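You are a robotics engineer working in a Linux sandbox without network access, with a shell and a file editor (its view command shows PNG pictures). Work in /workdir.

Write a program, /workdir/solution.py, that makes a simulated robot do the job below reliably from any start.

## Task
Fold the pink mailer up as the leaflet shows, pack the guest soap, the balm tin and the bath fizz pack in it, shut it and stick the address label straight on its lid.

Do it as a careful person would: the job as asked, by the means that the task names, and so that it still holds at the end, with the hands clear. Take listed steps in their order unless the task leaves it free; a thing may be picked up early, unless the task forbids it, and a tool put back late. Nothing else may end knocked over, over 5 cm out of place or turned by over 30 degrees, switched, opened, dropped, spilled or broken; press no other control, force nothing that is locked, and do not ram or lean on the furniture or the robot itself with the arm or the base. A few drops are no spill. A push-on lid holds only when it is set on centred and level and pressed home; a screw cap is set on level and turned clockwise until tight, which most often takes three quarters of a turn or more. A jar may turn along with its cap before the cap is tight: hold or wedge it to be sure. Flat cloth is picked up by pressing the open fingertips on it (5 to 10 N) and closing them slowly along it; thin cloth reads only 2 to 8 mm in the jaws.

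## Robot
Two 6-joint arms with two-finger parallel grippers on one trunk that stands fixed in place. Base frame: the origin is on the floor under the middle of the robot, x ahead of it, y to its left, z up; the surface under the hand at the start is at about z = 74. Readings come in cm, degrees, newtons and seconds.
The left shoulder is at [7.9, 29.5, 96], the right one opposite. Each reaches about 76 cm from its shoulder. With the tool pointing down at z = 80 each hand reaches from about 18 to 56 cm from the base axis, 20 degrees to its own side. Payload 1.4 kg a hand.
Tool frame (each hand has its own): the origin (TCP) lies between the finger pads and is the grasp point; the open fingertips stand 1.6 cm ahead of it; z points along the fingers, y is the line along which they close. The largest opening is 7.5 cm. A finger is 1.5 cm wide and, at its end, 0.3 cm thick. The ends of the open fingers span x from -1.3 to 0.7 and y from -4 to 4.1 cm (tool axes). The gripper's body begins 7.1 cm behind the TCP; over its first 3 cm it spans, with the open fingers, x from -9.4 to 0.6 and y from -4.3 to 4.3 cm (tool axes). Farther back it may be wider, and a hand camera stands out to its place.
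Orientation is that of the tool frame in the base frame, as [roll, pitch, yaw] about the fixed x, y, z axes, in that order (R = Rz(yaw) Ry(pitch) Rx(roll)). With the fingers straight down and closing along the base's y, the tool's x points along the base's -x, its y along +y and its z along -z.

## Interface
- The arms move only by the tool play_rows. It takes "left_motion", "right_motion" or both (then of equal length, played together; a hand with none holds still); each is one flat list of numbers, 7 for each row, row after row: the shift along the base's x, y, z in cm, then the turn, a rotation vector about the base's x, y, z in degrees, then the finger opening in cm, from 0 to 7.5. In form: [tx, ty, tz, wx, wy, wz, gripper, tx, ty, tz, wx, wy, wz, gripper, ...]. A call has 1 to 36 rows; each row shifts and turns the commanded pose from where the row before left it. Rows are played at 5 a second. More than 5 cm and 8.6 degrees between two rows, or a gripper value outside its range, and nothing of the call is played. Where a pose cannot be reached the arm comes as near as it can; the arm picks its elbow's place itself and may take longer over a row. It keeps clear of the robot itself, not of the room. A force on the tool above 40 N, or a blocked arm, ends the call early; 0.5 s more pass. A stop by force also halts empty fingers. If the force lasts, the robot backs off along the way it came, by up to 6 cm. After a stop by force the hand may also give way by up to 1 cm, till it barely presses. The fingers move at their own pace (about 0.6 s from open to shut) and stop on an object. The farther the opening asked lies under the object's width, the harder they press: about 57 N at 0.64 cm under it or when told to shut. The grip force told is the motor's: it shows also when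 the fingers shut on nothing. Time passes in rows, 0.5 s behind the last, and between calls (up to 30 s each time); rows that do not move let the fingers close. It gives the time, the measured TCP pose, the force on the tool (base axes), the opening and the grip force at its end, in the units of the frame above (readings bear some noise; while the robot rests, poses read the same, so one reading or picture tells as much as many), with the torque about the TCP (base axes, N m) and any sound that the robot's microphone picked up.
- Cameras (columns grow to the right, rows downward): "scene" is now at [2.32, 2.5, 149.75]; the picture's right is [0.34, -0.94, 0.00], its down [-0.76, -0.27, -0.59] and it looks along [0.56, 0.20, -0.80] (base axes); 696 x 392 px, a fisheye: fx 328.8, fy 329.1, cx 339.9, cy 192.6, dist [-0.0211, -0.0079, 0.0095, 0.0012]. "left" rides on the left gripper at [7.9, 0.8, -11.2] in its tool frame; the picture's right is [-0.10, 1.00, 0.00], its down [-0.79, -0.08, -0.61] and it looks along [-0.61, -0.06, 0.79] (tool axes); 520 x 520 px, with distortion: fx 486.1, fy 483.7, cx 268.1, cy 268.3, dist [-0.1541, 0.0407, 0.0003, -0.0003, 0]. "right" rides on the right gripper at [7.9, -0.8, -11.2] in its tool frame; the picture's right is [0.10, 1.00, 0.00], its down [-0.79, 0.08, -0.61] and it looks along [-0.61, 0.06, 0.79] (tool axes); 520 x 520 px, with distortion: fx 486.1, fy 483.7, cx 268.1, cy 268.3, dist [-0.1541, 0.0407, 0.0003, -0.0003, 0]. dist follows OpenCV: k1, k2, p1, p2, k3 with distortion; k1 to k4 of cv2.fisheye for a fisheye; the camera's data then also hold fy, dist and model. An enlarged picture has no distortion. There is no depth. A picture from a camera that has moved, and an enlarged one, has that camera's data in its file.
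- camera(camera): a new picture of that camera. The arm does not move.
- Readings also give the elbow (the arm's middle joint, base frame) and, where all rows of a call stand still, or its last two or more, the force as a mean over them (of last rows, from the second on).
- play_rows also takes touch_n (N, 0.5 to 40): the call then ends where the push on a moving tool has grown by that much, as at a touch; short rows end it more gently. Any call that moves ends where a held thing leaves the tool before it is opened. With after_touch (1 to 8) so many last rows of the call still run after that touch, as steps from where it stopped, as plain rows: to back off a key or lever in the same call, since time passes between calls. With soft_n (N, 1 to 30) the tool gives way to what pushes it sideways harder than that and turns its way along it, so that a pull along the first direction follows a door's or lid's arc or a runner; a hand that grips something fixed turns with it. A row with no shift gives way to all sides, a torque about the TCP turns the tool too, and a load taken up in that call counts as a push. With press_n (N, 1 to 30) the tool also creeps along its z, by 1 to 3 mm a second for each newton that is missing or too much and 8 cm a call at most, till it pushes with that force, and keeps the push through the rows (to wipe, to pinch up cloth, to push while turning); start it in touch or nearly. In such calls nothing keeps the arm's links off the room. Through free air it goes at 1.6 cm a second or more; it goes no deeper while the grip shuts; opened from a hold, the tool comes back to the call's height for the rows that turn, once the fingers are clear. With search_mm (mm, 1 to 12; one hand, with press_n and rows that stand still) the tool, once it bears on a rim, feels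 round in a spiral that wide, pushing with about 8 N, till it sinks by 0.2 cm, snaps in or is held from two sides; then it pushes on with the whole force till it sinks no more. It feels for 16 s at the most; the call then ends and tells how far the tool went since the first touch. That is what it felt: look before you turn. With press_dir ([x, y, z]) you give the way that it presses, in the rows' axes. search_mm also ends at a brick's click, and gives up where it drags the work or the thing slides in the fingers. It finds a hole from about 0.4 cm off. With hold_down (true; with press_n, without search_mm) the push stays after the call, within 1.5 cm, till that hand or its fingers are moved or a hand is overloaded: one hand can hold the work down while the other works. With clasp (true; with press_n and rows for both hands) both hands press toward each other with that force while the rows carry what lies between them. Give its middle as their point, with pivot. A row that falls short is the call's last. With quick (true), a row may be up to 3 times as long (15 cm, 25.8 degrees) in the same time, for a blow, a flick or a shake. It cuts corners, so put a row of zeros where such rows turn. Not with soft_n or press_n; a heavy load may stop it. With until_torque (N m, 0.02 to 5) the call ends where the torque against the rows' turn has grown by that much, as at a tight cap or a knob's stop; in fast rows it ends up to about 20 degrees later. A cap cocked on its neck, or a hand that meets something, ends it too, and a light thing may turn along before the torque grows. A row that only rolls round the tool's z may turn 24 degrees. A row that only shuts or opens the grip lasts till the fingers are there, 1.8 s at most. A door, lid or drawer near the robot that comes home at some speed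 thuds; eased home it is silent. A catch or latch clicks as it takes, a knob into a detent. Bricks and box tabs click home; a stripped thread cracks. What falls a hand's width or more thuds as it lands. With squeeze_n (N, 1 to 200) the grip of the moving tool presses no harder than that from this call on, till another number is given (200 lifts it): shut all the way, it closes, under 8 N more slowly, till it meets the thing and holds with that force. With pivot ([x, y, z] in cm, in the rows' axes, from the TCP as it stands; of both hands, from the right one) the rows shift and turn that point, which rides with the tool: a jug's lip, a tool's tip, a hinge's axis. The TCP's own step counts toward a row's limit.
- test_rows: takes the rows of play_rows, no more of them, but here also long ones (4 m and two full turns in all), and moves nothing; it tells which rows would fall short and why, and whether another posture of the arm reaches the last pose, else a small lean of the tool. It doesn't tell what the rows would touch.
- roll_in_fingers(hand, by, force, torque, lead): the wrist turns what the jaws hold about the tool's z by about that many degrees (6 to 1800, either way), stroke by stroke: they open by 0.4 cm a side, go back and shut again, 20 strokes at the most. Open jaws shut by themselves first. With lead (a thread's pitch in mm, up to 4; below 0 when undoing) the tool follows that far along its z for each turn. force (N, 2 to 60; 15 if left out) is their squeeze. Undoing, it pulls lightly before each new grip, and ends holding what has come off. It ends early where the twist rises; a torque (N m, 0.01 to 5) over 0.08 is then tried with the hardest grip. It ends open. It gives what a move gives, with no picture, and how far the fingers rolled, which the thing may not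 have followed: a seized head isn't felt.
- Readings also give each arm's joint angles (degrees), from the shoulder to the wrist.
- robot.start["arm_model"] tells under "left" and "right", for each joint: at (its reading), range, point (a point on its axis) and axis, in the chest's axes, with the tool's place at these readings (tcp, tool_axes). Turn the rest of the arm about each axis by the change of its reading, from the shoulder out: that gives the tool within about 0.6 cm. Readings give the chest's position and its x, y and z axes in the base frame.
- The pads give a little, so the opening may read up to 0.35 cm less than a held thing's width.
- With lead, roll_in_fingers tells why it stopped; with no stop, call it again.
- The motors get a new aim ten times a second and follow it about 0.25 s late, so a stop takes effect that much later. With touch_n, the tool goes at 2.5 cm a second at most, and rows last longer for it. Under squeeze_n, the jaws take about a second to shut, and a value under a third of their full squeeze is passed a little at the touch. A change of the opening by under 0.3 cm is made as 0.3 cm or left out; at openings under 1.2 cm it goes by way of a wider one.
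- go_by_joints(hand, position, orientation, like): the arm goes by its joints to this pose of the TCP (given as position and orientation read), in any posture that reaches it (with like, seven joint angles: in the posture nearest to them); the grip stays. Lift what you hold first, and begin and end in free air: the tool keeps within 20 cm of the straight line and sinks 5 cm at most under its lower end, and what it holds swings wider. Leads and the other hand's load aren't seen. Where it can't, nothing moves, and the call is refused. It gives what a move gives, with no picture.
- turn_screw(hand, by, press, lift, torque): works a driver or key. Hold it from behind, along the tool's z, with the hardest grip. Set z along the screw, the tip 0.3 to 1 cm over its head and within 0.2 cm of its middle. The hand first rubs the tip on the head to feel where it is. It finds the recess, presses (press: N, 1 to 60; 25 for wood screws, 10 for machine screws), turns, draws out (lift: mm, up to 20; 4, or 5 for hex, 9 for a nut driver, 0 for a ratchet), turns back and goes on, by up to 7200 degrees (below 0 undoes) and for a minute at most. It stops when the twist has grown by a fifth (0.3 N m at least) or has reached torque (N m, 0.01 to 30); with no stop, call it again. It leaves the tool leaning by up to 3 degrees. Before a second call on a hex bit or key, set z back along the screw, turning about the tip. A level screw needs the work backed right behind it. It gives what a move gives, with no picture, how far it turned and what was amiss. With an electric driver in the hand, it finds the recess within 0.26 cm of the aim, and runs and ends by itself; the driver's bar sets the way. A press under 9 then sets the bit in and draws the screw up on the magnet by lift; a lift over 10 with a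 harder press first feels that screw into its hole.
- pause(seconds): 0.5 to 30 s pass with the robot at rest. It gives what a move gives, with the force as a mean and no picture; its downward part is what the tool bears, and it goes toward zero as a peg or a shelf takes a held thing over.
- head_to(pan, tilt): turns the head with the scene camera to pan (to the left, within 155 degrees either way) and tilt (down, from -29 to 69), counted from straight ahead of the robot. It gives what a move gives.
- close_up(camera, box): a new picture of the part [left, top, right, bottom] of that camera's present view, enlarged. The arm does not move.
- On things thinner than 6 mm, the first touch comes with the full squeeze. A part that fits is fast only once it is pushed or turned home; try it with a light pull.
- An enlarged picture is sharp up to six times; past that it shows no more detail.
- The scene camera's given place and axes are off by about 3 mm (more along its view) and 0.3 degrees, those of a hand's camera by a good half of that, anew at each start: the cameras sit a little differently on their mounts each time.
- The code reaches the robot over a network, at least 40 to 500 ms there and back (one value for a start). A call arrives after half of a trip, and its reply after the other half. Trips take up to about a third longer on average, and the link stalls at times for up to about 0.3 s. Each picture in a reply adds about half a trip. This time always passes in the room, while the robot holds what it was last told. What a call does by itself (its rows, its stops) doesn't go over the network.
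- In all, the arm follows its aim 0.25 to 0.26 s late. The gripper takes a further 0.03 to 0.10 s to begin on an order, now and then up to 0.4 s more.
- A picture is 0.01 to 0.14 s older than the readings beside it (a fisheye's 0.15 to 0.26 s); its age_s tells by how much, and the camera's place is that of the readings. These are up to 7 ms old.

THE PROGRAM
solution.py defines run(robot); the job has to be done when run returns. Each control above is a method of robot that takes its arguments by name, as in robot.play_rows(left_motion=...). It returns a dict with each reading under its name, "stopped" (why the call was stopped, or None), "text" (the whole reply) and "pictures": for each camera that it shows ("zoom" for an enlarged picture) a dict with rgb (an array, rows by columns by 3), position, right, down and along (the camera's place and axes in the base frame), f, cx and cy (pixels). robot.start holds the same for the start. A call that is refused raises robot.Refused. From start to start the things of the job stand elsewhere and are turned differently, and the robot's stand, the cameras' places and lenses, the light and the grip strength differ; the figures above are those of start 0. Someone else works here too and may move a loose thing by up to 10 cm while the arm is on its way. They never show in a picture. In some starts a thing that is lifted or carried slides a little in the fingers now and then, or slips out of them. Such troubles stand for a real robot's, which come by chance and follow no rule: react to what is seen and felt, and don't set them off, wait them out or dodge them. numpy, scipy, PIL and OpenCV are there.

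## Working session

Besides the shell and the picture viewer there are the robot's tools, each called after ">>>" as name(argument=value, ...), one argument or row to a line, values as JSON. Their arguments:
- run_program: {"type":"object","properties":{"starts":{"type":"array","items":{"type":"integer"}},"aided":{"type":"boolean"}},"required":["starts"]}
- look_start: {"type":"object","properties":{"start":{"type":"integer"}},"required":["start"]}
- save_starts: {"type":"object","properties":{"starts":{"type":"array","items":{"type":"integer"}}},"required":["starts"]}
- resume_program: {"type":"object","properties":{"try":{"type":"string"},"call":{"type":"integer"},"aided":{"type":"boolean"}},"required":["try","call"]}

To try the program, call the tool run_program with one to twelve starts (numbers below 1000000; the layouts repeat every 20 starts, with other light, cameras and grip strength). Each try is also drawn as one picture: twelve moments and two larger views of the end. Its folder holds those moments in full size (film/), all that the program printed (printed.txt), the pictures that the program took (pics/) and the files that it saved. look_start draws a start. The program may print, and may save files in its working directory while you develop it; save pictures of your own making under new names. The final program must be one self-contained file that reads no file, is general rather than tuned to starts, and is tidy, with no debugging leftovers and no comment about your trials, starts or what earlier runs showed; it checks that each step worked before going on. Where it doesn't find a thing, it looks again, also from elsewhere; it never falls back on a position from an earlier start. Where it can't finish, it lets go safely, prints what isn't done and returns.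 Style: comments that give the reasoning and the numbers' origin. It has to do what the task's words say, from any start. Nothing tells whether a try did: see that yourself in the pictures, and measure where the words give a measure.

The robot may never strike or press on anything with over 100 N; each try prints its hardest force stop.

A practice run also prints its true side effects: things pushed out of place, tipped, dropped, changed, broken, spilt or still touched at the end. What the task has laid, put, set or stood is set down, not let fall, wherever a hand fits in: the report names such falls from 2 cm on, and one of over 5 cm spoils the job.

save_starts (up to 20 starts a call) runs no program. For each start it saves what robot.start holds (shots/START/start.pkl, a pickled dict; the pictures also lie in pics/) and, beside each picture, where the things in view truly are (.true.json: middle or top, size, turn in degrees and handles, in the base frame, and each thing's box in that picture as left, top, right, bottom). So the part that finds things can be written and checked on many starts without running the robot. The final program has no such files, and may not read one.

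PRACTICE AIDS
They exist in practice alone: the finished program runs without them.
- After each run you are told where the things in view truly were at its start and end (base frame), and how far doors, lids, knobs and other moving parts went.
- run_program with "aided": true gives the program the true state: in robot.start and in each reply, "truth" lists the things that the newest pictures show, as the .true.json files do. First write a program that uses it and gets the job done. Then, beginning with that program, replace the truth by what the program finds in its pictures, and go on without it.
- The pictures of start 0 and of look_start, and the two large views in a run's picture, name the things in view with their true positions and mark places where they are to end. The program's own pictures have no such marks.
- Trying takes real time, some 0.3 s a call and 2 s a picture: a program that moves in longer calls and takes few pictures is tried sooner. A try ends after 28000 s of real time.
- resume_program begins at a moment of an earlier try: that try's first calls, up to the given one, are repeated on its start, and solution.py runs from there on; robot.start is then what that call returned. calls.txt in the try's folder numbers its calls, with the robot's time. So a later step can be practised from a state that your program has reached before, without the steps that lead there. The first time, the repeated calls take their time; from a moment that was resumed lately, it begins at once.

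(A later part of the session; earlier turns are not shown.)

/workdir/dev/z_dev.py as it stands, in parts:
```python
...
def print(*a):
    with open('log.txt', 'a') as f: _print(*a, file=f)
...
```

View /workdir/pics/m.png

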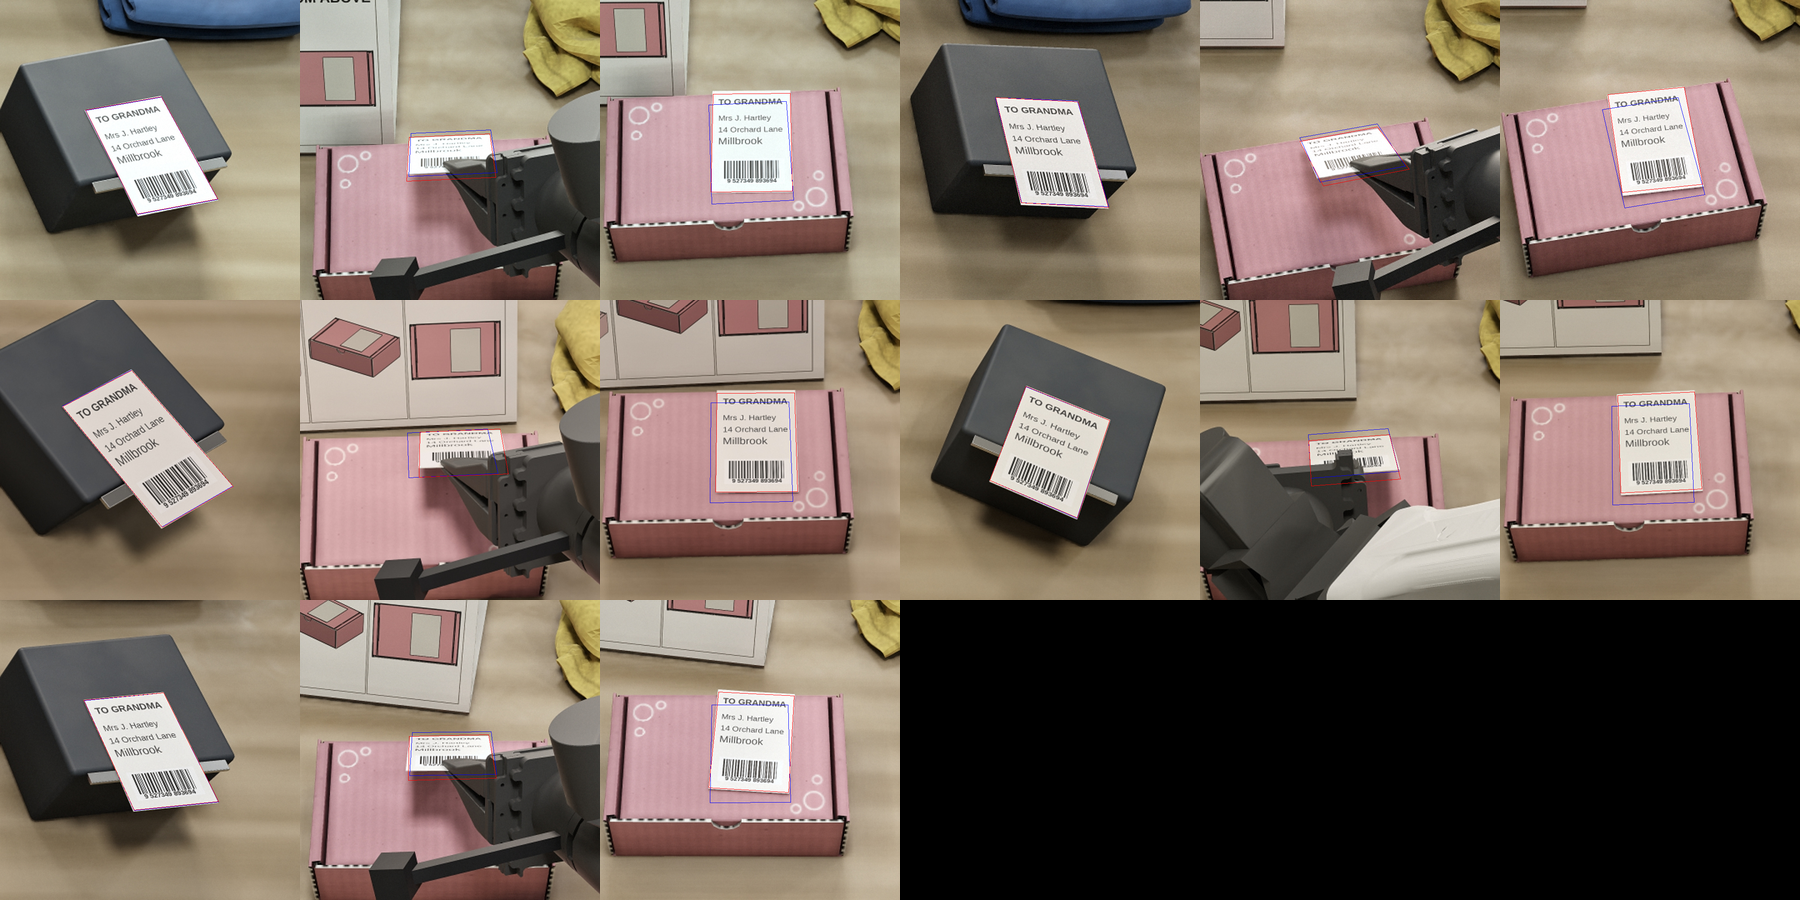

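```bash
cd /workdir && for r in 107_start4 107_start14; do sed -n '/== shut/,$p' runs/$r/log.txt | sed -E 's/ (B|F|L[a-zA-Z]+|R[a-zA-Z]+|tuck flap)[=~]-?[0-9]+//g' | cut -c1-200; done
```

```text
== shut done: call 349 t 718.0
351 r[-16.8 -47.3 9.3] e[-0.3 0.2 -0.2] r[1 0 0] f[ 2.1 0.7 -1. ] w3.3/0 box[ 0.1 -0.1 0.1] -0/0
354 r[-11.7 -47.1 7.6] e[-0.2 -0.1 0.1] r[0 0 0] f[ 1.6 0.9 -0.9] w3.3/0
355 r[-11.5 -47.2 18.6] e[-0. -0.2 0.1] r[0 0 0] f[ 0.5 0.7 -0.3] w0.0/53 box[ 0.1 -0.1 0.1] -0/0 label[41.4, -45.4, 90.4] 5.0/41 [87.5, 93.2]
356 r[-2. -1.7 12.3] e[-0.2 0.1 -0.1] r[0 0 0] f[ 0.3 -0.3 0. ] w0.0/53 box[ 0.1 -0.1 0.1] -0/0 label[50.6, 0.0, 84.2] 0.0/39 [81.4, 87.0]
357 @ 404 box[ 0.3 -0.1 0.1] 1/0 label[50.6, 0.0, 84.3] 0.0/39 [81.5, 87.0]
   confirm 358 label [-0.7  0.1  0.4  0.8]
359 r[-2.1 -2.1 6.3] e[ 0.1 -0.2 0.3] r[ 0 -1 -1] f[ 2.9 2.6 -2.3] w0.0/53 box[ 0.3 -0.1 0.2] 1/0 label[51.1, -0.6, 80.2] -4.0/4 [79.4, 81.0]
360 l[ 2.4 -2.2 12.6] e[-0.1 -0. -0.3] r[0 0 0] f[-0. 0.1 0.2] w2.0/0 box[ 0.3 -0.1 0.1] 1/0 label[51.1, -0.6, 80.2] -4.0/2 [79.4, 81.0]
361 l[ 2.4 -1.9 5.3] e[-0.1 -0.1 -0.1] r[ 0 0 -1] f[ 0.2 0.2 -6.8] w1.9/0
362 r[-5.7 -2. 6.5] e[ 0.2 -0.1 0.2] r[ 0 -1 -1] f[ 1.6 1.3 -1.5] w1.4/0 box[ 0.2 -0.1 0.1] 1/0 label[50.9, -0.6, 79.5] -4.0/2 [79.4, 79.7]
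363 r[-5.6 -1.8 10. ] e[0.3 0.1 0.7] r[ 1 -1 -1] f[ 2.5 2.1 -2.6] w1.4/0 box[ 0.2 -0.1 0.1] 1/0 label[50.9, -0.6, 79.5] -4.0/2 [79.4, 79.7]
364 r[-23.4 -48.1 22.5] e[-0.3 -0.1 0.1] r[ 0 -1 0] f[0.6 0.9 0.3] w1.4/0
365 l[ 2.7 -2.5 7.7] e[ 0.2 -0.1 -0.1] r[ 0 0 -1] f[-0.2 0.1 -0.4] w2.0/0 box[ 0.2 -0.1 0.1] 1/0 label[50.9, -0.6, 79.5] -4.0/2 [79.4, 79.7]
366 l[-2. -2.2 13.2] e[0.1 0. 0.3] r[ 0 0 -1] f[ 0.7 -1.2 -2. ] w2.0/0 box[ 0.2 -0.1 0.1] 1/0 label[50.9, -0.6, 79.5] -4.0/2 [79.4, 79.7]
   SEE 367 [ 0.5  0.  -0.2]
367 @ 415 box[-0. 0. 0.1] 0/0 label[50.9, -0.6, 79.5] -4.0/2 [79.4, 79.7]
368 l[-2.2 -1.5 5.2] e[ 0.2 0.1 -0.2] r[0 0 0] f[ 0.2 -0.6 -7.7] w2.0/0 box[-0. 0. 0.1] 0/0 label[50.9, -0.6, 79.5] -4.0/2 [79.3, 79.7]
369 l[-1.7 -2.1 13.9] e[ 0.5 -0.2 0.2] r[ 0 -1 0] f[ 0.1 -0.5 -1.2] w2.0/0 box[-0. 0. 0.1] 0/0 label[50.9, -0.6, 79.5] -4.0/2 [79.3, 79.7]
370 l[-24.8 44.3 22.4] e[ 0.2 -0.2 -0. ] r[ 0 0 -1] f[-0.8 0.5 0.5] w2.0/0 box[-0. 0. 0.1] 0/0 label[50.9, -0.6, 79.5] -4.0/2 [79.3, 79.7]
371 @ 419 box[-0. 0. 0.1] 0/0 label[50.9, -0.6, 79.5] -4.0/2 [79.3, 79.7]
   confirm 372 label [ 1.1 -0.2  0.  -4. ]
== label done: call 372 t 768.2
== shut done: call 386 t 839.5
388 r[-19.7 -38.2 9.1] e[-0.2 0.4 -0.4] r[1 0 0] f[ 0. -0.4 0.5] w3.3/0 box[ 0.2 -0.2 0.1] -1/0
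391 r[-14.8 -39.9 7.4] e[-0.1 -0. -0.1] r[0 0 0] f[ 0.6 0.4 -0.5] w3.3/0 box[ 0.2 -0.2 0.1] -1/0
392 r[-14.7 -39.8 18.7] e[-0. 0.1 0.2] r[-1 0 0] f[-0.6 -0. 0.5] w0.0/50 box[ 0.2 -0.2 0.1] -1/0 label[44.2, -42.6, 90.4] -4.0/41 [87.5, 93.3]
393 r[-2.1 -1.7 12. ] e[-0.3 0.1 -0.5] r[-1 1 0] f[-3.1 -2.3 1.9] w0.0/51 box[ 0.2 -0.2 0.1] -1/0 label[48.7, -2.2, 84.1] 11.0/39 [81.3, 86.9]
394 @ 444 box[ 0. -0.2 0.1] 0/0 label[48.7, -2.2, 84.1] 11.0/39 [81.3, 86.9]
   confirm 395 label [-0.6 -0.1  0.4  1.3]
396 r[-2.2 -2. 6. ] e[ 0.1 -0.2 -0. ] r[ 0 0 -1] f[ 0. 0.4 -0.4] w0.0/51 box[ 0. -0.2 0.1] 0/0 label[49.7, -2.5, 80.2] 8.0/2 [79.4, 81.0]
397 l[ 2.1 -1.9 12.4] e[-0.5 0.3 -0.4] r[1 1 0] f[-0.4 1.2 2.3] w1.9/0
398 l[ 2.2 -1.8 5.2] e[-0.3 -0. -0.2] r[0 0 0] f[-0.3 1.4 -4.8] w1.9/0
399 r[-5.9 -1.9 6.3] e[ 0.1 -0.1 -0. ] r[ 0 0 -1] f[-1.2 -0.4 0.6] w1.4/0 box[-0.1 -0.2 0.1] 0/0 label[49.4, -2.5, 79.5] 8.0/2 [79.3, 79.7]
400 r[-5.6 -1.7 10.1] e[0.3 0.1 0.7] r[ 0 -1 0] f[-0.2 -0. -0.7] w1.4/0
401 r[-31.1 -40.1 22.5] e[-0. 0.2 0.1] r[0 0 0] f[-0.2 -0.1 1.4] w1.4/0
402 l[ 2. -2.1 7.1] e[-0.2 0.2 -0.6] r[1 0 0] f[-0.7 1.2 1.7] w1.9/0 box[-0.1 -0.2 0.1] 0/0 label[49.4, -2.5, 79.5] 8.0/2 [79.3, 79.7]
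403 l[-2.1 -2.6 13.3] e[ 0. -0.4 0.5] r[-1 -1 -1] f[-0.4 1.3 0.4] w1.9/0 box[-0.1 -0.2 0.1] 0/0 label[49.4, -2.5, 79.5] 8.0/2 [79.3, 79.7]
404 @ 455 box[-0.1 -0.2 0.1] 0/0 label[49.4, -2.5, 79.5] 8.0/2 [79.3, 79.7]
405 l[-2.4 -1.7 5.1] e[-0.2 0.1 -0.3] r[0 0 0] f[-0. 0.7 -5.6] w1.9/0 box[-0.1 -0.2 0.1] 0/0 label[49.4, -2.5, 79.5] 8.0/2 [79.3, 79.7]
406 l[-2.4 -2. 13.2] e[-0. 0.1 -0.4] r[0 0 0] f[-0.7 1.1 1.4] w1.9/0 box[-0.1 -0.2 0.1] 0/0 label[49.4, -2.5, 79.5] 8.0/2 [79.3, 79.7]
407 l[-13.8 50.1 22.4] e[-0.3 0. 0. ] r[0 0 0] f[ 0.4 -0.3 1.6] w1.9/0 box[-0.1 -0.2 0.1] 0/0 label[49.4, -2.5, 79.5] 8.0/2 [79.3, 79.7]
408 @ 459 box[-0.1 -0.2 0.1] 0/0 label[49.4, -2.5, 79.5] 8.0/2 [79.3, 79.7]
   confirm 409 label [ 1.2 -0.2  0.  -4. ]
== label done: call 409 t 887.5
```

```bash
cd /workdir && ./P 107_start17 118 200 | sed -E 's/ box\[[^]]*\] / /' | cut -c1-150
```

```text
118 l[ 1.6 0.4 -0.5] e[-0.6 0.1 -0.7] f[ -1.5 0.5 -22.5] w0.0/35 0/0 F=12
119 r[-10. -3.7 0.9] e[-0. -0. 0.1] f[5.4 0.1 4.4] w5.0/4 0/0 F=17
120 r[-9.7 -3.7 1.6] e[-0.9 0. -0.3] f[ 7.7 0.1 -1.1] w5.0/3 0/0 F=27
121 r[-9.5 -3.7 1.8] e[-1.3 -0. -0.4] f[ 8.9 0.2 -0.7] w5.0/3 0/0 F=30
122 r[-8.3 -3.7 2.5] e[-0.4 0. 0.1] f[8.3 0.7 0.7] w5.0/3 0/0 F=47
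123 r[-6. -3.6 3.6] e[0.9 0.1 0.6] f[ 8.5 1.5 -1.5] w4.5/4 0/0 F=81
124 r[-3.4 -3.9 3.8] e[ 1. -0.2 0.5] f[ 7. 2.1 -6.3] w2.9/2 0/0 F=123
125 r[-2.7 -4.1 2.8] e[ 0.1 -0.4 0.2] f[ 4.8 1.7 -6.5] w2.1/1 0/0 F=140 LFe=-10 RFe=-10
126 r[-2.7 -4.3 2.7] e[-0.1 -0.2 -0.1] f[ 10. 1.4 -17.7] w2.1/0 0/0 LFe=-12 RFe=-12
127 r[-2.7 -4.3 2.6] e[ 0. -0. -0.] f[ 9.7 0.8 -17.1] w2.0/0 0/0
128 r[-2.6 -4.3 2.5] e[ 0.1 -0. -0.1] f[ 8.7 -0.2 -15.2] w2.0/1 0/0 F=143 LFe=-17 RFe=-17
129 r[-2.5 -4.3 2.4] e[ 0.1 0. -0.1] f[ 8.9 0.1 -15.7] w2.1/0 0/0 LFe=-22 RFe=-22
130 r[-1.9 -3.4 10.7] e[-0.1 0.4 0.5] f[ 1.5 0.4 -2.1] w2.0/0 0/0 F=85 LFe=-9 RFe=-9
131 r[-14.3 -45.6 22.7] e[-0.1 -0. 0.3] f[ 0.2 0.2 -2.4] w2.0/0
132 l[2.3 0.1 9. ] e[0.4 0. 0.2] f[ 0. -1. -1.3] w0.0/34 0/0
133 l[-12.5 46.5 22.5] e[0.1 0. 0.1] f[-0.3 -0.1 -0.5] w0.0/35 0/0
134 @ 163 0/0
135 l[-3.7 4.1 7.2] e[-0.2 0.3 -0.3] f[ 0.1 -0.7 -0.6] w0.0/34 0/0
136 @ 166 -0/0
137 l[-3.9 4.5 -0.2] e[-0.3 0.2 -0.5] f[ 0.7 -0.9 -22.2] w0.0/34
138 r[-11.9 -12.7 1.8] e[-0.6 -0.3 0. ] f[ 1. 0.9 -0.6] w0.0/39 -0/0
139 r[ -7.9 -11.8 2. ] e[0.2 0.1 0.2] f[-0. -1. 2.2] w0.0/39 -0/0
140 r[ -5.3 -12.2 2.3] e[0.2 0.4 0.5] f[ 1.5 -1. 1.3] w0.0/39 -0/0 RFe=30
141 r[ -3.1 -11.2 2.1] e[-0.1 0.4 0.3] f[ 1. -0.4 1.3] w0.0/40 -0/0 RFe=61
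142 r[-2.1 -9.1 1.9] e[-0.1 -0.1 0.1] f[ 0.2 1.4 -0. ] w0.0/39 -0/0 RFe=90
143 r[-3.5 -6.9 1.6] e[-0.8 -0.2 -0.2] f[-0.3 0.9 1. ] w0.0/39 -0/0 F=82 RFe=132
144 r[-5.2 -5.5 1.7] e[-0.5 -0.4 -0.1] f[-0.3 1.3 -0.7] w0.0/39 -0/0 F=77 RFe=170
145 r[ -2.3 -10.3 9.3] e[0.1 0.1 0.5] f[-0.2 -0.7 0.8] w0.0/39 -0/0 RFe=87
146 l[-3.6 4. 9.2] e[0.2 0.1 0.1] f[-0.2 -0.8 -1.6] w0.0/35 -0/0
147 l[-12.3 46.5 22.3] e[ 0.1 -0. -0.1] f[-0.3 0.1 0.9] w0.0/34 r[-14.4 -45.4 22.7] e[-0. 0.1 0.4] f[-0. -0.1 -3.3] w0.0/40 -0/0
148 @ 179 -0/0
149 r[-3.9 -4. 7.6] e[-0.4 -0.2 0.1] f[ 1. 0.7 -1. ] w0.0/39 -0/0
150 @ 182 -0/0
151 r[-4.5 -4.8 -0.2] e[-1. -0.5 -0.4] f[ 0.6 -0.5 -19.2] w0.0/40 -0/0
152 l[-11.7 12.9 1.4] e[-0.4 0.5 -0.4] f[ 0.6 -3. -4.9] w0.0/34 -0/0
153 l[-8. 11.9 1.7] e[ 0. 0. -0.1] f[ 0.6 -1.7 -4. ] w0.0/34 -0/0 F=81 LFe=-4
154 l[-5. 12.3 1.9] e[ 0.5 -0.3 0.1] f[ 1.5 -1.3 -3.2] w0.0/34 -0/0 LFe=38
155 l[-2.6 11.1 1.8] e[ 0.2 -0.1 0. ] f[ 0.6 -1.1 -1. ] w0.0/34 -0/0 LFe=67
156 l[-2.1 8.8 1.6] e[-0. 0.1 -0.2] f[ 0.2 -1.8 -0.8] w0.0/34 -0/0 LFe=97
157 l[-3.3 6.9 1.5] e[-0.5 0.4 -0.3] f[ 0.2 -3.3 -2.7] w0.0/34 -0/0 LFe=132
158 l[-5. 5.5 1.6] e[-0.3 0.4 -0.2] f[-0.1 -2.9 -2.8] w0.0/34 -0/0 F=77 LFe=170
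159 l[-1.9 10.4 9.1] e[ 0.4 -0.1 0.3] f[ 0.1 -1.2 -2.5] w0.0/35 -0/0 LFe=87
160 r[-4.2 -4.2 9.6] e[0.2 0.1 0.4] f[ 0.3 0.5 -1.6] w0.0/39 -0/0
161 l[-12.4 46.4 22.4] e[ 0. -0.1 0.1] f[-0.4 0.3 -0.2] w0.0/34 r[-14.5 -45.4 22.6] e[-0.1 -0. 0.2] f[ 0.2 0.2 -2.5] w0.0/40 -0/0
162 @ 195 -0/0
163 r[ 5.5 -8.4 8.6] e[-0.2 0.1 0.4] f[ 0.5 -0.3 -0.3] w3.5/0 -0/0
164 @ 197 -0/0
165 r[ 5.4 -8.3 4.2] e[-0. 0.1 0.4] f[ 0.4 -0.4 0.4] w3.5/0 -0/0
166 r[ 5.4 -8.3 4.2] e[-0. 0.1 0.4] f[ 0.4 -0.3 -0. ] w0.2/51 1/0
167 r[ 6.1 -12.1 3.2] e[-0.5 -0. -0.1] f[0.9 0.1 0.3] w0.2/51 3/3 B=83 RBe=94
168 r[ 1.4 -8.4 3.7] e[-0.1 -0.1 0.2] f[ 2.8 0.6 -11.5] w0.2/51 4/0
169 @ 203 -0/0
170 r[ 1.1 -8.1 3.6] e[-0.4 -0. 0.1] f[ 0.2 0.1 -11.2] w0.2/51 -2/1 RBe=96
171 @ 205 -0/1
172 l[-4.6 13.4 9.8] e[ 3.4 2.4 -0.2] f[ 5.3 -6.7 -12.7] w0.0/35 -0/0
   !! 173 ['left hand out of reach, approached as far as the arm can: row 10 (row 10: the arm would meet the other arm; short by 1.5 cm and 2.0 degree
173 l[-5.6 3. 4.4] e[ 2.4 -8. -5.6] f[-43.9 85.6 117.3] w0.0/34 -3/0 F=92 RBe=92
176 l[-5.5 2.8 10.8] e[ 0. -0.2 0.3] f[ 0.4 -0.3 -0.8] w0.0/34 -4/0 F=86
177 l[-15.8 50.9 22.5] e[-0.1 -0.1 0.1] f[-0.1 0.2 0.4] w0.0/34 -4/0
   SEE 178 [0.5 0.1 2.9]
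178 @ 213 -3/0
179 l[-5.3 13.6 9.7] e[ 2.7 2.6 -0.3] f[ 4.4 -4.9 -9.6] w0.0/34 -3/0
180 l[-7.9 10.9 10.3] e[ 0.1 -0.1 0.3] f[ 0.3 -0.3 -1. ] w0.0/35 -12/0 RBe=83
181 l[-0.8 22.1 2.1] e[-0.5 0.1 -0.4] f[-0.7 0.8 2. ] w0.0/34 -12/0
182 r[ 1.2 -9.1 2.7] e[ 0. -0.2 -0. ] f[ 2.7 1. -3.1] w0.2/51 -14/6 B=82 RBe=81 Ro=6
183 l[-0.5 18.3 1.6] e[-0.2 0. -0.1] f[-1.2 1.2 2.5] w0.0/34 -15/6
184 l[-0. 17.5 2. ] e[ 0.3 -0.5 0.3] f[-2.6 1.4 3.6] w0.0/35 r[ 1.5 -8.1 3. ] e[0.3 0.4 0.3] f[-2.1 -0.6 2.5] w0.2/51 -13/1
185 l[ 0.4 16.7 3.1] e[ 0.7 -0.6 0.9] f[-1.4 0.7 2. ] w0.0/34 -13/1
186 l[ 0.1 14.3 5.4] e[ 0.4 -0.5 0.6] f[-0.7 0.5 -0.2] w0.0/35
187 l[ 0.1 11.6 7.6] e[ 0.4 -0.6 0.7] f[-0.2 0.4 -0.7] w2.2/0 -13/1
188 l[-0.4 8. 8.2] e[-0.1 -1. 0.4] f[-0. 0.4 -0.6] w4.3/0 -13/1
189 l[-0.7 5.2 7.2] e[-0.4 -0.4 -0.1] f[-0.5 0.7 0.1] w5.1/0 -13/1 LFe=85
190 l[-0.8 4.6 4.2] e[-0.5 -0.1 -0.4] f[-0.1 0.8 0.3] w4.7/0 -14/1 LFe=79
191 l[-0.5 5.7 1.8] e[-0.2 -0.3 -0.2] f[-1. 1.3 1.7] w3.1/0 -14/1 F=81 LFe=77
192 l[-0.5 6.2 1.7] e[-0.2 0. -0.1] f[-1.2 1. 2. ] w2.8/0 -14/1
193 l[-0.5 8.5 1.8] e[-0.2 0. -0.1] f[-1.6 0.8 2.8] w0.0/30 -14/1 F=78
194 l[-1.8 9.1 -0.1] e[-1.5 0.6 -1.1] f[ -0.2 0.4 -13.6] w0.0/29 -14/1 F=65
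195 l[-1.9 9.1 -0.1] e[-1.6 0.6 -1.1] f[ -0.1 0.4 -13.8] w0.0/29
196 l[-1.2 8.8 6.5] e[ 0.2 -0.2 0.3] f[-0.7 0.4 0.8] w0.0/29 -14/1 F=69
197 l[-17.9 49.9 22.6] e[-0. -0.1 0.3] f[ 0. -0.1 -0.8] w0.0/29 -14/1
   SEE 198 [ 0.1 -0.   0.9] front:69>85
198 @ 235 -1/1
199 l[-8.9 12.1 9.9] e[-0.9 1.1 -0.1] f[ 6.1 -4.7 -13.6] w0.0/29 -1/1
200 l[-7.9 11. 10.2] e[ 0.1 -0. 0.2] f[ 1.2 -0.9 -2.2] w0.0/30 -9/1 F=86 RBe=73
```

```bash
cd /workdir && ./P 107_start13 232 302 | sed -E 's/ box\[[^]]*\] / /' | cut -c1-140
```

```text
232 l[-0.7 8.7 2.3] e[-0.7 0.2 -0.5] f[ 1.3 0.3 -12.3] w0.8/51
233 @ 274 -0/0
234 r[ 2.5 -8.4 8.6] e[0.5 0.2 0.6] f[ 0.6 0.5 -1.1] w4.0/0 -0/0
235 r[ -0.7 -21.7 2.1] e[-0.4 0.3 -0.4] f[-2.7 -3. 6.4] w0.0/37 -0/0
236 l[-0.7 9. 2.3] e[-0.7 0.1 -0.6] f[ 2.2 0. -13.8] w0.8/51 -0/7
237 r[ -0.5 -19.2 1.1] e[-0.2 -0.9 -0.6] f[-0.4 1.6 1.6] w0.0/37
238 l[-0.6 8.8 2.3] e[-0.6 0.3 -0.5] f[-1.2 0.4 -8.4] w0.8/51 r[ -0.6 -18.6 1.1] e[-0.3 -0.6 -0.6] f[-1.7 1.3 4.4] w0.0/37 -0/0 Ri=7 Ro=10 R
239 r[ -0.1 -18. 2.3] e[ 0.2 -0.7 0.1] f[0.4 2.8 1.2] w0.0/37 0/0 Ri=11 Ro=13 Rt=12
240 r[ 0.1 -15.1 4.8] e[0.4 0.4 0.6] f[-1.8 -0.5 4.5] w0.0/37 0/0 Ri=17 Rt=42
241 r[ 0.1 -12.8 6.9] e[0.4 0.1 0.4] f[ 0.2 1.2 -0.1] w1.7/0 0/0 Ri=13 Ro=37 Rt=46
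242 r[ 0.1 -9.3 8.4] e[0.4 0.6 0.7] f[ 0.6 1.5 -2.1] w3.8/0 0/0 RFe=87 Ri=9 Ro=68 Rt=37
243 r[-0.1 -6. 8.1] e[0.2 0.8 0.3] f[ 0.3 0.9 -2. ] w5.0/0 0/0 RFe=90 Ro=90
244 r[-0.1 -4.7 5.6] e[ 0.2 -0. -0.1] f[ 0.1 1. -2. ] w5.0/0 0/0 RBe=90 Ri=14 Rt=76
245 r[ 0. -4.6 3.6] e[0.3 0.5 0.4] f[ 1.1 0.3 -3.9] w4.0/1 0/0 Ri=21 Rt=99
246 r[ 0.3 -5.7 2. ] e[0.6 0.5 0.2] f[-0.7 -0.8 -1.1] w2.9/0 0/0 Ri=50
247 r[ 0.3 -7.7 2. ] e[0.6 0.8 0.1] f[-1.3 -1.2 1.7] w2.1/10 0/0 Ri=64 Rt=96
248 r[-0.2 -7.7 1.3] e[0.1 0.8 0.3] f[ 1.6 -0.1 -19.9] w2.1/11 0/0
249 r[-0.1 -7.7 1.4] e[0.2 0.8 0.4] f[ 1.4 -0.1 -19.4] w1.9/51 0/0 Ri=73 Rt=89
250 r[ 0.6 -7.1 8. ] e[0.2 0.6 0.3] f[ 0.8 -0.5 -1.7] w7.5/0 0/0 RBe=88 RFe=85 Ri=40 Rt=55
251 r[-14.8 -41.4 22.6] e[0.3 0.3 0.2] f[-0.8 -0.7 -0.6] w7.5/0 0/0
252 @ 294 1/0
253 r[ -0.9 -11.7 5.4] e[-0.6 0.3 -0.4] f[-1. -2.8 3.3] w5.0/0 1/0 Ro=50
254 r[-0.8 -9.8 5.9] e[-0.5 0.7 0. ] f[-0.4 -1.7 1.4] w5.0/0 1/0 Ro=58 Rt=60
255 r[-0.3 -6.8 7.4] e[0. 0.5 1. ] f[ 1.6 2.1 -2.7] w5.0/0 1/0 Ro=63 Rt=56
256 r[-0.1 -3.8 6.8] e[0.2 0.9 1.1] f[ 1.8 1.1 -4.6] w5.0/0 1/0 RBe=90 RFe=90 Ro=90
257 r[ 0. -4.4 5.9] e[0.3 0.4 2.3] f[ 9. 5.7 -17.2] w4.3/0
258 r[ 0.1 -4.8 5.6] e[0.4 0.3 2.3] f[ 11.2 7.1 -23.7] w4.0/0 1/0
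259 r[ 0. -4.8 5.4] e[0.3 0.3 2.3] f[ 12. 6.9 -25.4] w4.0/0
260 r[-0. -5.1 5.1] e[0.3 0.2 2.3] f[ 13.1 7. -28.1] w3.7/0
261 r[ 0. -5.1 5. ] e[0.3 0.3 2.4] f[ 15.2 7.7 -32. ] w3.7/0
262 r[ 0. -5.2 5. ] e[0.3 0.2 2.4] f[ 15.3 7.7 -32.1] w3.7/0
263 r[ 0. -5.2 5. ] e[0.3 0.2 2.4] f[ 15.3 7.7 -32.1] w3.7/0
264 r[ 0. -5.2 5. ] e[0.3 0.2 2.4] f[ 15.3 7.7 -32.1] w3.7/0
265 r[ 0.7 -8.2 5.2] e[1. 0.3 3.3] f[ 9.7 3.7 -18.6] w0.6/6 1/0 Ri=51 Rt=94
   !! 266 ['stopped in row 5 (right hand): the force on the tool passed its limit at 42 N (the readings are from after the stop); the comman
266 r[ 0.9 -8.3 5.3] e[1.2 0.2 4.3] f[ 12.3 5. -38.1] w0.5/14 1/0 Ri=43
269 r[ 1.6 -8.2 12.3] e[0.2 0. 0.5] f[-0.1 0.1 -0.6] w7.5/0 1/0 Ri=40 Rt=55
270 r[-14.7 -42.1 22.6] e[ 0.2 -0. 0.2] f[-0.6 -0.1 -0.1] w7.5/0 1/0 RFe=85
271 @ 314 0/0
272 r[ -0.8 -12. 5.4] e[-0.5 0. -0.4] f[ 0.2 -0.4 0.9] w5.0/0 0/0 RBe=88 Ro=52
273 r[ -0.8 -10.1 5.8] e[-0.5 0.5 -0. ] f[ 0.4 0.1 -0.1] w5.0/0 0/0 Ro=59 Rt=60
274 r[-0.1 -6.7 7.4] e[0.2 0.6 1. ] f[ 1.1 1.8 -2.3] w5.0/0 0/0 Ro=65 Rt=55
275 r[ 0.1 -3.8 6.7] e[0.4 0.9 1.2] f[ 2.1 1.6 -6.5] w5.0/0 1/0 RBe=90 RFe=90 Ro=90
276 r[ 0.3 -4.4 6. ] e[0.6 0.5 2.3] f[ 7.9 5.3 -16.2] w4.3/0
277 r[ 0.5 -4.7 5.7] e[0.8 0.4 2.4] f[ 9.3 5.8 -20.9] w4.0/0
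278 r[ 0.5 -4.7 5.6] e[0.8 0.4 2.5] f[ 9.7 6. -22. ] w4.0/0
279 r[ 0.6 -4.7 5.6] e[0.9 0.4 2.5] f[ 10. 6. -22.4] w4.0/0 1/0
280 r[ 0.6 -4.7 5.7] e[0.9 0.5 2.5] f[ 10.2 6.1 -22.7] w4.0/0
281 r[ 0.6 -4.7 5.7] e[0.9 0.5 2.6] f[ 10.2 6. -22.7] w4.0/0 2/0
282 r[ 0.6 -4.7 5.7] e[0.9 0.5 2.6] f[ 10.2 6.1 -22.7] w4.0/0
283 r[ 0.6 -4.7 5.7] e[0.9 0.4 2.5] f[ 10.1 6.1 -22.6] w4.0/0
284 r[ 1.6 -7.7 5.2] e[1.9 0.8 3.3] f[ 4.5 2.2 -11.4] w0.5/17 4/0 Ri=44 Rt=91
   !! 285 ['stopped in row 6 (right hand): the force on the tool passed its limit at 40 N (the readings are from after the stop); the comman
285 r[ 1.7 -7.7 5.3] e[2. 0.8 4.3] f[ 9. 4.3 -32.8] w0.6/11
288 r[ 2.3 -7.7 12.2] e[0.1 0. 0.4] f[-0.3 -0.2 -0.5] w7.5/0 3/0 Ri=40 Rt=55
289 r[-16. -42.3 22.6] e[-0.2 -0.3 0.2] f[0.5 1.1 0.4] w7.5/0 3/0 RFe=85
290 @ 334 0/0
291 r[ -0.8 -12.1 5.3] e[-0.5 -0.1 -0.5] f[ 0.7 0.6 -0.3] w4.9/0 0/0 RBe=88 Ro=52
292 r[ -0.8 -10.2 5.7] e[-0.5 0.4 -0.2] f[ 1.5 1.8 -2.3] w4.9/0 0/0 Ro=62 Rt=64
293 r[-0.1 -6.7 7. ] e[0.2 0.6 0.6] f[ 0.8 1.5 -1.9] w4.9/0 0/0 Ro=65 Rt=56
294 r[-0.3 -4.5 5.1] e[ 0. 0.2 -0.4] f[-0.2 0.6 -2.7] w4.9/0 0/0 RFe=89 Ri=44 Ro=83 Rt=63
295 r[-0.7 -5.4 1.9] e[-0.4 -0. -0.7] f[-1.4 -1.2 1. ] w3.5/1 0/0 Ri=64 Ro=87 Rt=83
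296 r[-0.6 -6.1 1.5] e[-0.3 0.1 -0.3] f[-1. -1.2 1.3] w2.9/0 0/0 Ri=69 Rt=86
297 r[-0.6 -8.4 1.6] e[-0.3 0.1 -0.3] f[-1.4 -0.7 3.6] w1.3/10 0/0 Ri=102 Rt=72
   !! 298 ['heard: click, click']
298 r[-1.2 -8.7 0. ] e[-0.9 -0.2 -1. ] f[ -1.8 -0.8 -13.1] w0.9/10 0/0 Ri=98 Rt=82
299 r[-1.2 -8.6 0. ] e[-0.9 -0.1 -1. ] f[ -1.6 -0.8 -13.3] w0.8/51
300 r[-0.5 -8.6 6.7] e[0.2 0. 0.4] f[-1.3 -0. 1.9] w2.5/0 0/0
301 r[-19.1 -41.8 22.4] e[-0. -0.1 -0. ] f[0.1 0.4 3.2] w2.5/0 0/0
302 @ 347 1/0
```

```bash
cd /workdir && cat > /tmp/retry.py <<'E'
import re,glob,numpy as np
for f in sorted(glob.glob('/workdir/runs/10[567]_*/log.txt')):
    L=[l for l in open(f) if re.match(r'\d+ [lr]\[',l)]; ang={}; out=None
    for k,l in enumerate(L):
        ang|={a:int(b) for a,b in re.findall(r' (\w+)[=~](-?\d+)',l)}
        m=re.match(r'(\d+) ([lr])\[([^]]*)\] e\[([^]]*)\].* w([\d.]+)/',l); p=np.array(m[3].split(),float); w=float(m[5]); S=m[2].upper()
        if abs(abs(p[1])-12)<.9 and abs(p[2]-5.6)<.7 and abs(w-5)<.15 and abs(p[0])<1.5: out=[f.split('/')[-2][:12].replace('start','')+' '+m[1]]
        if out:
            out.append(f"({abs(p[1])},{p[2]}|{ang[S+'o']},{ang[S+'t']},{ang[S+'i']})")
            if len(out)==7: print(*out); out=None
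E
python3 /tmp/retry.py; cat /tmp/seat.py | head -30
```

```text
105_1 249 (12.0,5.2|53,58,47) (10.2,5.7|59,62,47) (6.8,6.9|64,55,47) (4.7,5.1|81,61,50) (5.5,2.0|87,75,72) (6.2,1.5|88,80,76)
105_3 207 (11.9,5.2|50,62,46) (10.0,6.0|56,59,45) (6.9,6.8|66,56,45) (4.8,5.4|86,57,45) (5.6,2.4|86,76,64) (6.5,1.5|88,84,71)
105_3 247 (11.8,5.3|51,56,46) (9.8,5.9|53,56,46) (6.4,6.8|67,56,46) (5.1,4.6|77,65,53) (5.7,2.1|87,78,68) (6.2,1.6|88,82,72)
105_5 201 (12.0,5.7|52,57,40) (10.0,6.1|58,58,40) (6.7,7.3|68,57,40) (4.7,5.5|83,62,42) (5.6,2.7|86,77,62) (6.3,1.6|88,87,68)
105_5 237 (11.9,5.6|51,54,44) (9.9,6.0|61,59,45) (6.7,7.0|64,54,44) (4.6,5.4|83,59,47) (5.3,2.5|86,73,68) (6.4,1.6|88,84,74)
106_0 224 (12.4,5.2|51,56,58) (10.3,5.9|52,56,58) (6.9,7.3|64,56,58) (4.6,5.3|81,56,58) (5.4,2.3|86,67,77) (6.1,1.6|88,73,84)
106_10 224 (12.2,5.5|52,54,59) (10.1,6.5|52,54,59) (6.8,6.9|66,54,59) (5.0,5.2|81,54,59) (5.6,2.2|86,66,79) (6.6,1.5|88,73,85)
106_12 210 (12.0,5.6|51,55,59) (9.9,6.2|51,55,59) (6.9,6.5|64,55,59) (4.9,5.3|83,55,59) (5.7,2.2|86,68,76) (6.6,1.5|88,73,84)
106_13 226 (11.9,5.5|51,56,43) (10.1,5.9|58,58,43) (6.8,7.1|67,56,43) (4.7,5.1|84,61,45) (5.7,2.2|87,82,62) (6.3,1.6|88,86,68)
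106_13 266 (12.1,5.4|51,57,44) (10.0,6.1|53,57,44) (6.8,7.2|67,57,44) (4.6,5.2|84,61,45) (5.4,2.4|86,78,64) (6.2,1.5|88,86,69)
106_17 217 (11.9,5.5|52,56,43) (10.0,6.0|55,58,43) (6.7,6.8|65,56,43) (4.6,5.2|83,62,45) (5.5,2.3|87,80,63) (6.2,1.5|88,87,69)
106_4 207 (12.3,5.5|48,39,63) (10.1,6.2|54,41,64) (6.8,6.8|64,40,65) (4.7,5.3|82,42,68) (5.5,2.3|87,53,91) (6.3,1.5|88,58,98)
106_4 226 (12.3,5.5|51,39,68) (10.0,6.0|55,41,71) (6.9,6.8|60,39,68) (4.7,5.4|81,40,71) (5.3,2.5|87,49,94) (6.2,1.5|89,54,102)
106_4 245 (12.3,5.3|48,39,71) (10.1,5.9|56,42,72) (6.8,6.8|63,39,71) (5.0,5.0|78,41,76) (5.6,2.1|88,50,96) (6.3,1.5|89,54,102)
106_4 277 (12.1,5.5|48,39,72) (10.0,6.1|52,39,72) (7.0,6.7|61,39,72) (4.9,5.4|80,40,72) (5.4,2.4|87,49,95) (6.3,1.5|89,54,103)
106_4 296 (12.2,5.4|52,39,72) (10.1,6.2|52,39,72) (6.9,6.7|62,39,72) (4.9,5.4|80,40,73) (5.5,2.3|87,49,96) (6.3,1.4|89,53,104)
106_4 315 (12.3,5.4|48,39,72) (10.1,6.0|53,39,73) (6.8,6.7|63,39,72) (4.9,5.0|80,40,75) (5.6,2.1|88,50,96) (6.3,1.5|89,53,103)
106_4 334 (12.3,5.5|50,39,72) (10.1,6.0|54,40,73) (7.0,6.7|62,39,72) (5.0,5.3|80,40,73) (5.7,2.3|88,50,96) (6.4,1.5|89,54,103)
106_4 366 (12.4,5.6|48,39,72) (10.4,6.0|54,40,74) (7.4,6.7|58,39,72) (4.9,5.9|84,39,72) (5.3,3.0|86,44,92) (6.5,1.2|89,53,104)
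106_4 385 (12.3,5.5|49,39,72) (10.2,5.9|54,40,73) (6.9,6.7|60,39,72) (4.8,5.4|79,40,74) (5.4,2.3|87,48,96) (6.2,1.3|89,53,105)
106_4 404 (12.3,5.6|51,39,72) (10.2,6.0|54,39,73) (6.8,6.7|63,39,72) (4.8,5.0|81,40,75) (5.5,2.0|88,50,97) (6.2,1.4|89,53,104)
106_4 423 (12.2,5.4|46,39,72) (10.2,5.8|58,42,75) (6.9,6.5|60,39,73) (4.8,5.2|79,40,74) (5.4,1.9|88,49,97) (6.3,1.2|89,52,105)
106_7 234 (12.1,5.6|52,56,50) (9.8,6.5|52,56,50) (6.5,6.7|70,56,50) (4.9,5.0|84,59,52) (5.8,2.3|87,75,69) (6.5,1.6|88,81,76)
107_0 191 (12.0,5.8|50,76,28) (10.3,5.9|66,79,28) (6.9,7.0|79,62,25) (5.2,5.6|90,70,26) (5.8,3.1|90,93,36) (7.1,1.8|90,97,61)
107_0 241 (12.0,5.7|52,56,43) (9.9,6.6|52,56,43) (6.6,7.0|69,56,43) (4.7,5.3|85,60,44) (5.6,2.4|86,78,64) (6.6,1.7|88,84,73)
107_13 253 (11.7,5.4|50,55,40) (9.8,5.9|58,60,41) (6.8,7.4|63,56,40) (3.8,6.8|90,56,40) (4.4,5.9|90,56,40) (4.8,5.6|90,56,40)
107_13 272 (12.0,5.4|52,55,40) (10.1,5.8|59,60,40) (6.7,7.4|65,55,40) (3.8,6.7|90,55,40) (4.4,6.0|90,55,40) (4.7,5.7|90,55,40)
107_13 291 (12.1,5.3|52,55,40) (10.2,5.7|62,64,40) (6.7,7.0|65,56,40) (4.5,5.1|83,63,44) (5.4,1.9|87,83,64) (6.1,1.5|88,86,69)
107_14 205 (12.2,5.4|49,53,59) (10.2,5.8|50,53,59) (6.8,6.7|69,53,59) (5.1,4.7|81,54,60) (6.0,1.9|87,69,78) (6.7,1.4|88,72,84)
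107_14 241 (11.9,5.5|50,56,38) (10.1,6.0|62,63,38) (6.7,7.0|66,59,39) (4.6,5.3|84,64,42) (5.4,2.6|87,82,58) (6.3,1.7|88,88,68)
107_17 226 (11.8,5.7|39,41,66) (9.9,5.9|54,44,69) (6.8,6.6|65,40,66) (4.6,5.1|86,42,68) (5.5,2.3|86,56,89) (6.2,1.8|88,61,97)
107_17 246 (11.9,5.8|50,40,68) (9.9,5.9|60,44,71) (7.0,6.3|73,39,67) (4.9,5.2|90,39,67) (5.9,2.4|88,55,90) (6.8,1.7|89,60,98)
107_17 279 (12.0,5.7|50,39,68) (10.0,6.3|55,40,68) (6.8,6.8|74,39,67) (5.0,5.1|88,39,67) (6.2,2.1|86,54,91) (7.0,1.4|89,59,100)
107_17 299 (11.9,5.7|51,39,69) (10.1,6.1|61,41,69) (6.9,6.8|74,39,68) (5.0,5.3|89,39,68) (6.1,2.4|88,54,90) (6.9,1.5|89,58,98)
107_17 319 (11.9,5.7|48,40,71) (9.8,6.1|56,41,71) (6.8,6.4|75,39,68) (5.1,4.9|90,39,69) (6.3,2.0|89,54,92) (7.0,1.4|90,58,101)
107_17 338 (11.9,5.7|50,40,71) (9.9,6.0|60,42,72) (7.0,6.3|73,39,69) (5.2,5.0|90,39,69) (6.1,2.2|89,53,91) (7.0,1.5|90,58,99)
107_17 357 (11.9,5.7|50,40,72) (9.8,6.0|58,42,73) (6.8,6.4|76,39,69) (5.1,4.8|90,39,70) (6.3,2.1|89,54,92) (6.9,1.6|90,57,99)
107_18 234 (12.2,5.6|50,58,41) (10.1,6.3|58,59,40) (7.0,6.8|72,57,40) (5.3,5.4|86,60,41) (6.3,2.1|87,85,58) (7.2,1.5|90,92,64)
import re,glob,sys
for f in sorted(glob.glob(f'/workdir/runs/{sys.argv[1]}*/log.txt')):
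    L=open(f).read().split('\n'); ang={}
    rows=[]
    for l in L:
        for k,v in re.findall(r' (\w+)[=~](-?\d+)',l): ang[k]=int(v)
        m=re.match(r'(\d+) ([lr])\[(.*?)\] e\[(.*?)\] r\[(.*?)\] f\[(.*?)\] w([\d.]+)/(\d+)',l)
        if m: rows.append((m,dict(ang)))
        if 'click' in l and 'heard' in l: rows[-1][1]['click']=1
    seen=0
    for k,(m,a) in enumerate(rows):
        if k>2 and 5<int(m[8])<18 and 5<int(rows[k-1][0][8])<18 and float(m[6].split()[2])<-10:
            H=m[2].upper(); seen+=1
            if seen>4: break
            def s(r): m,a=r; return f"v{abs(float(m[3].split()[1]))} z{m[3].split()[2]} w{m[7]} {a.get(H+'o')},{a.get(H+'t')},{a.get(H+'i')}"
            if float(rows[k-1][0][7])<1.6: print(f.split('/')[-2],m[1],m[2],' | '.join(s(r) for r in rows[k-2:k+3]), 'B',a.get('B'),'F',a.get('F'),'OK' if any('click' in r[1] for r in rows[k-1:k+9]) else 'fail')
```

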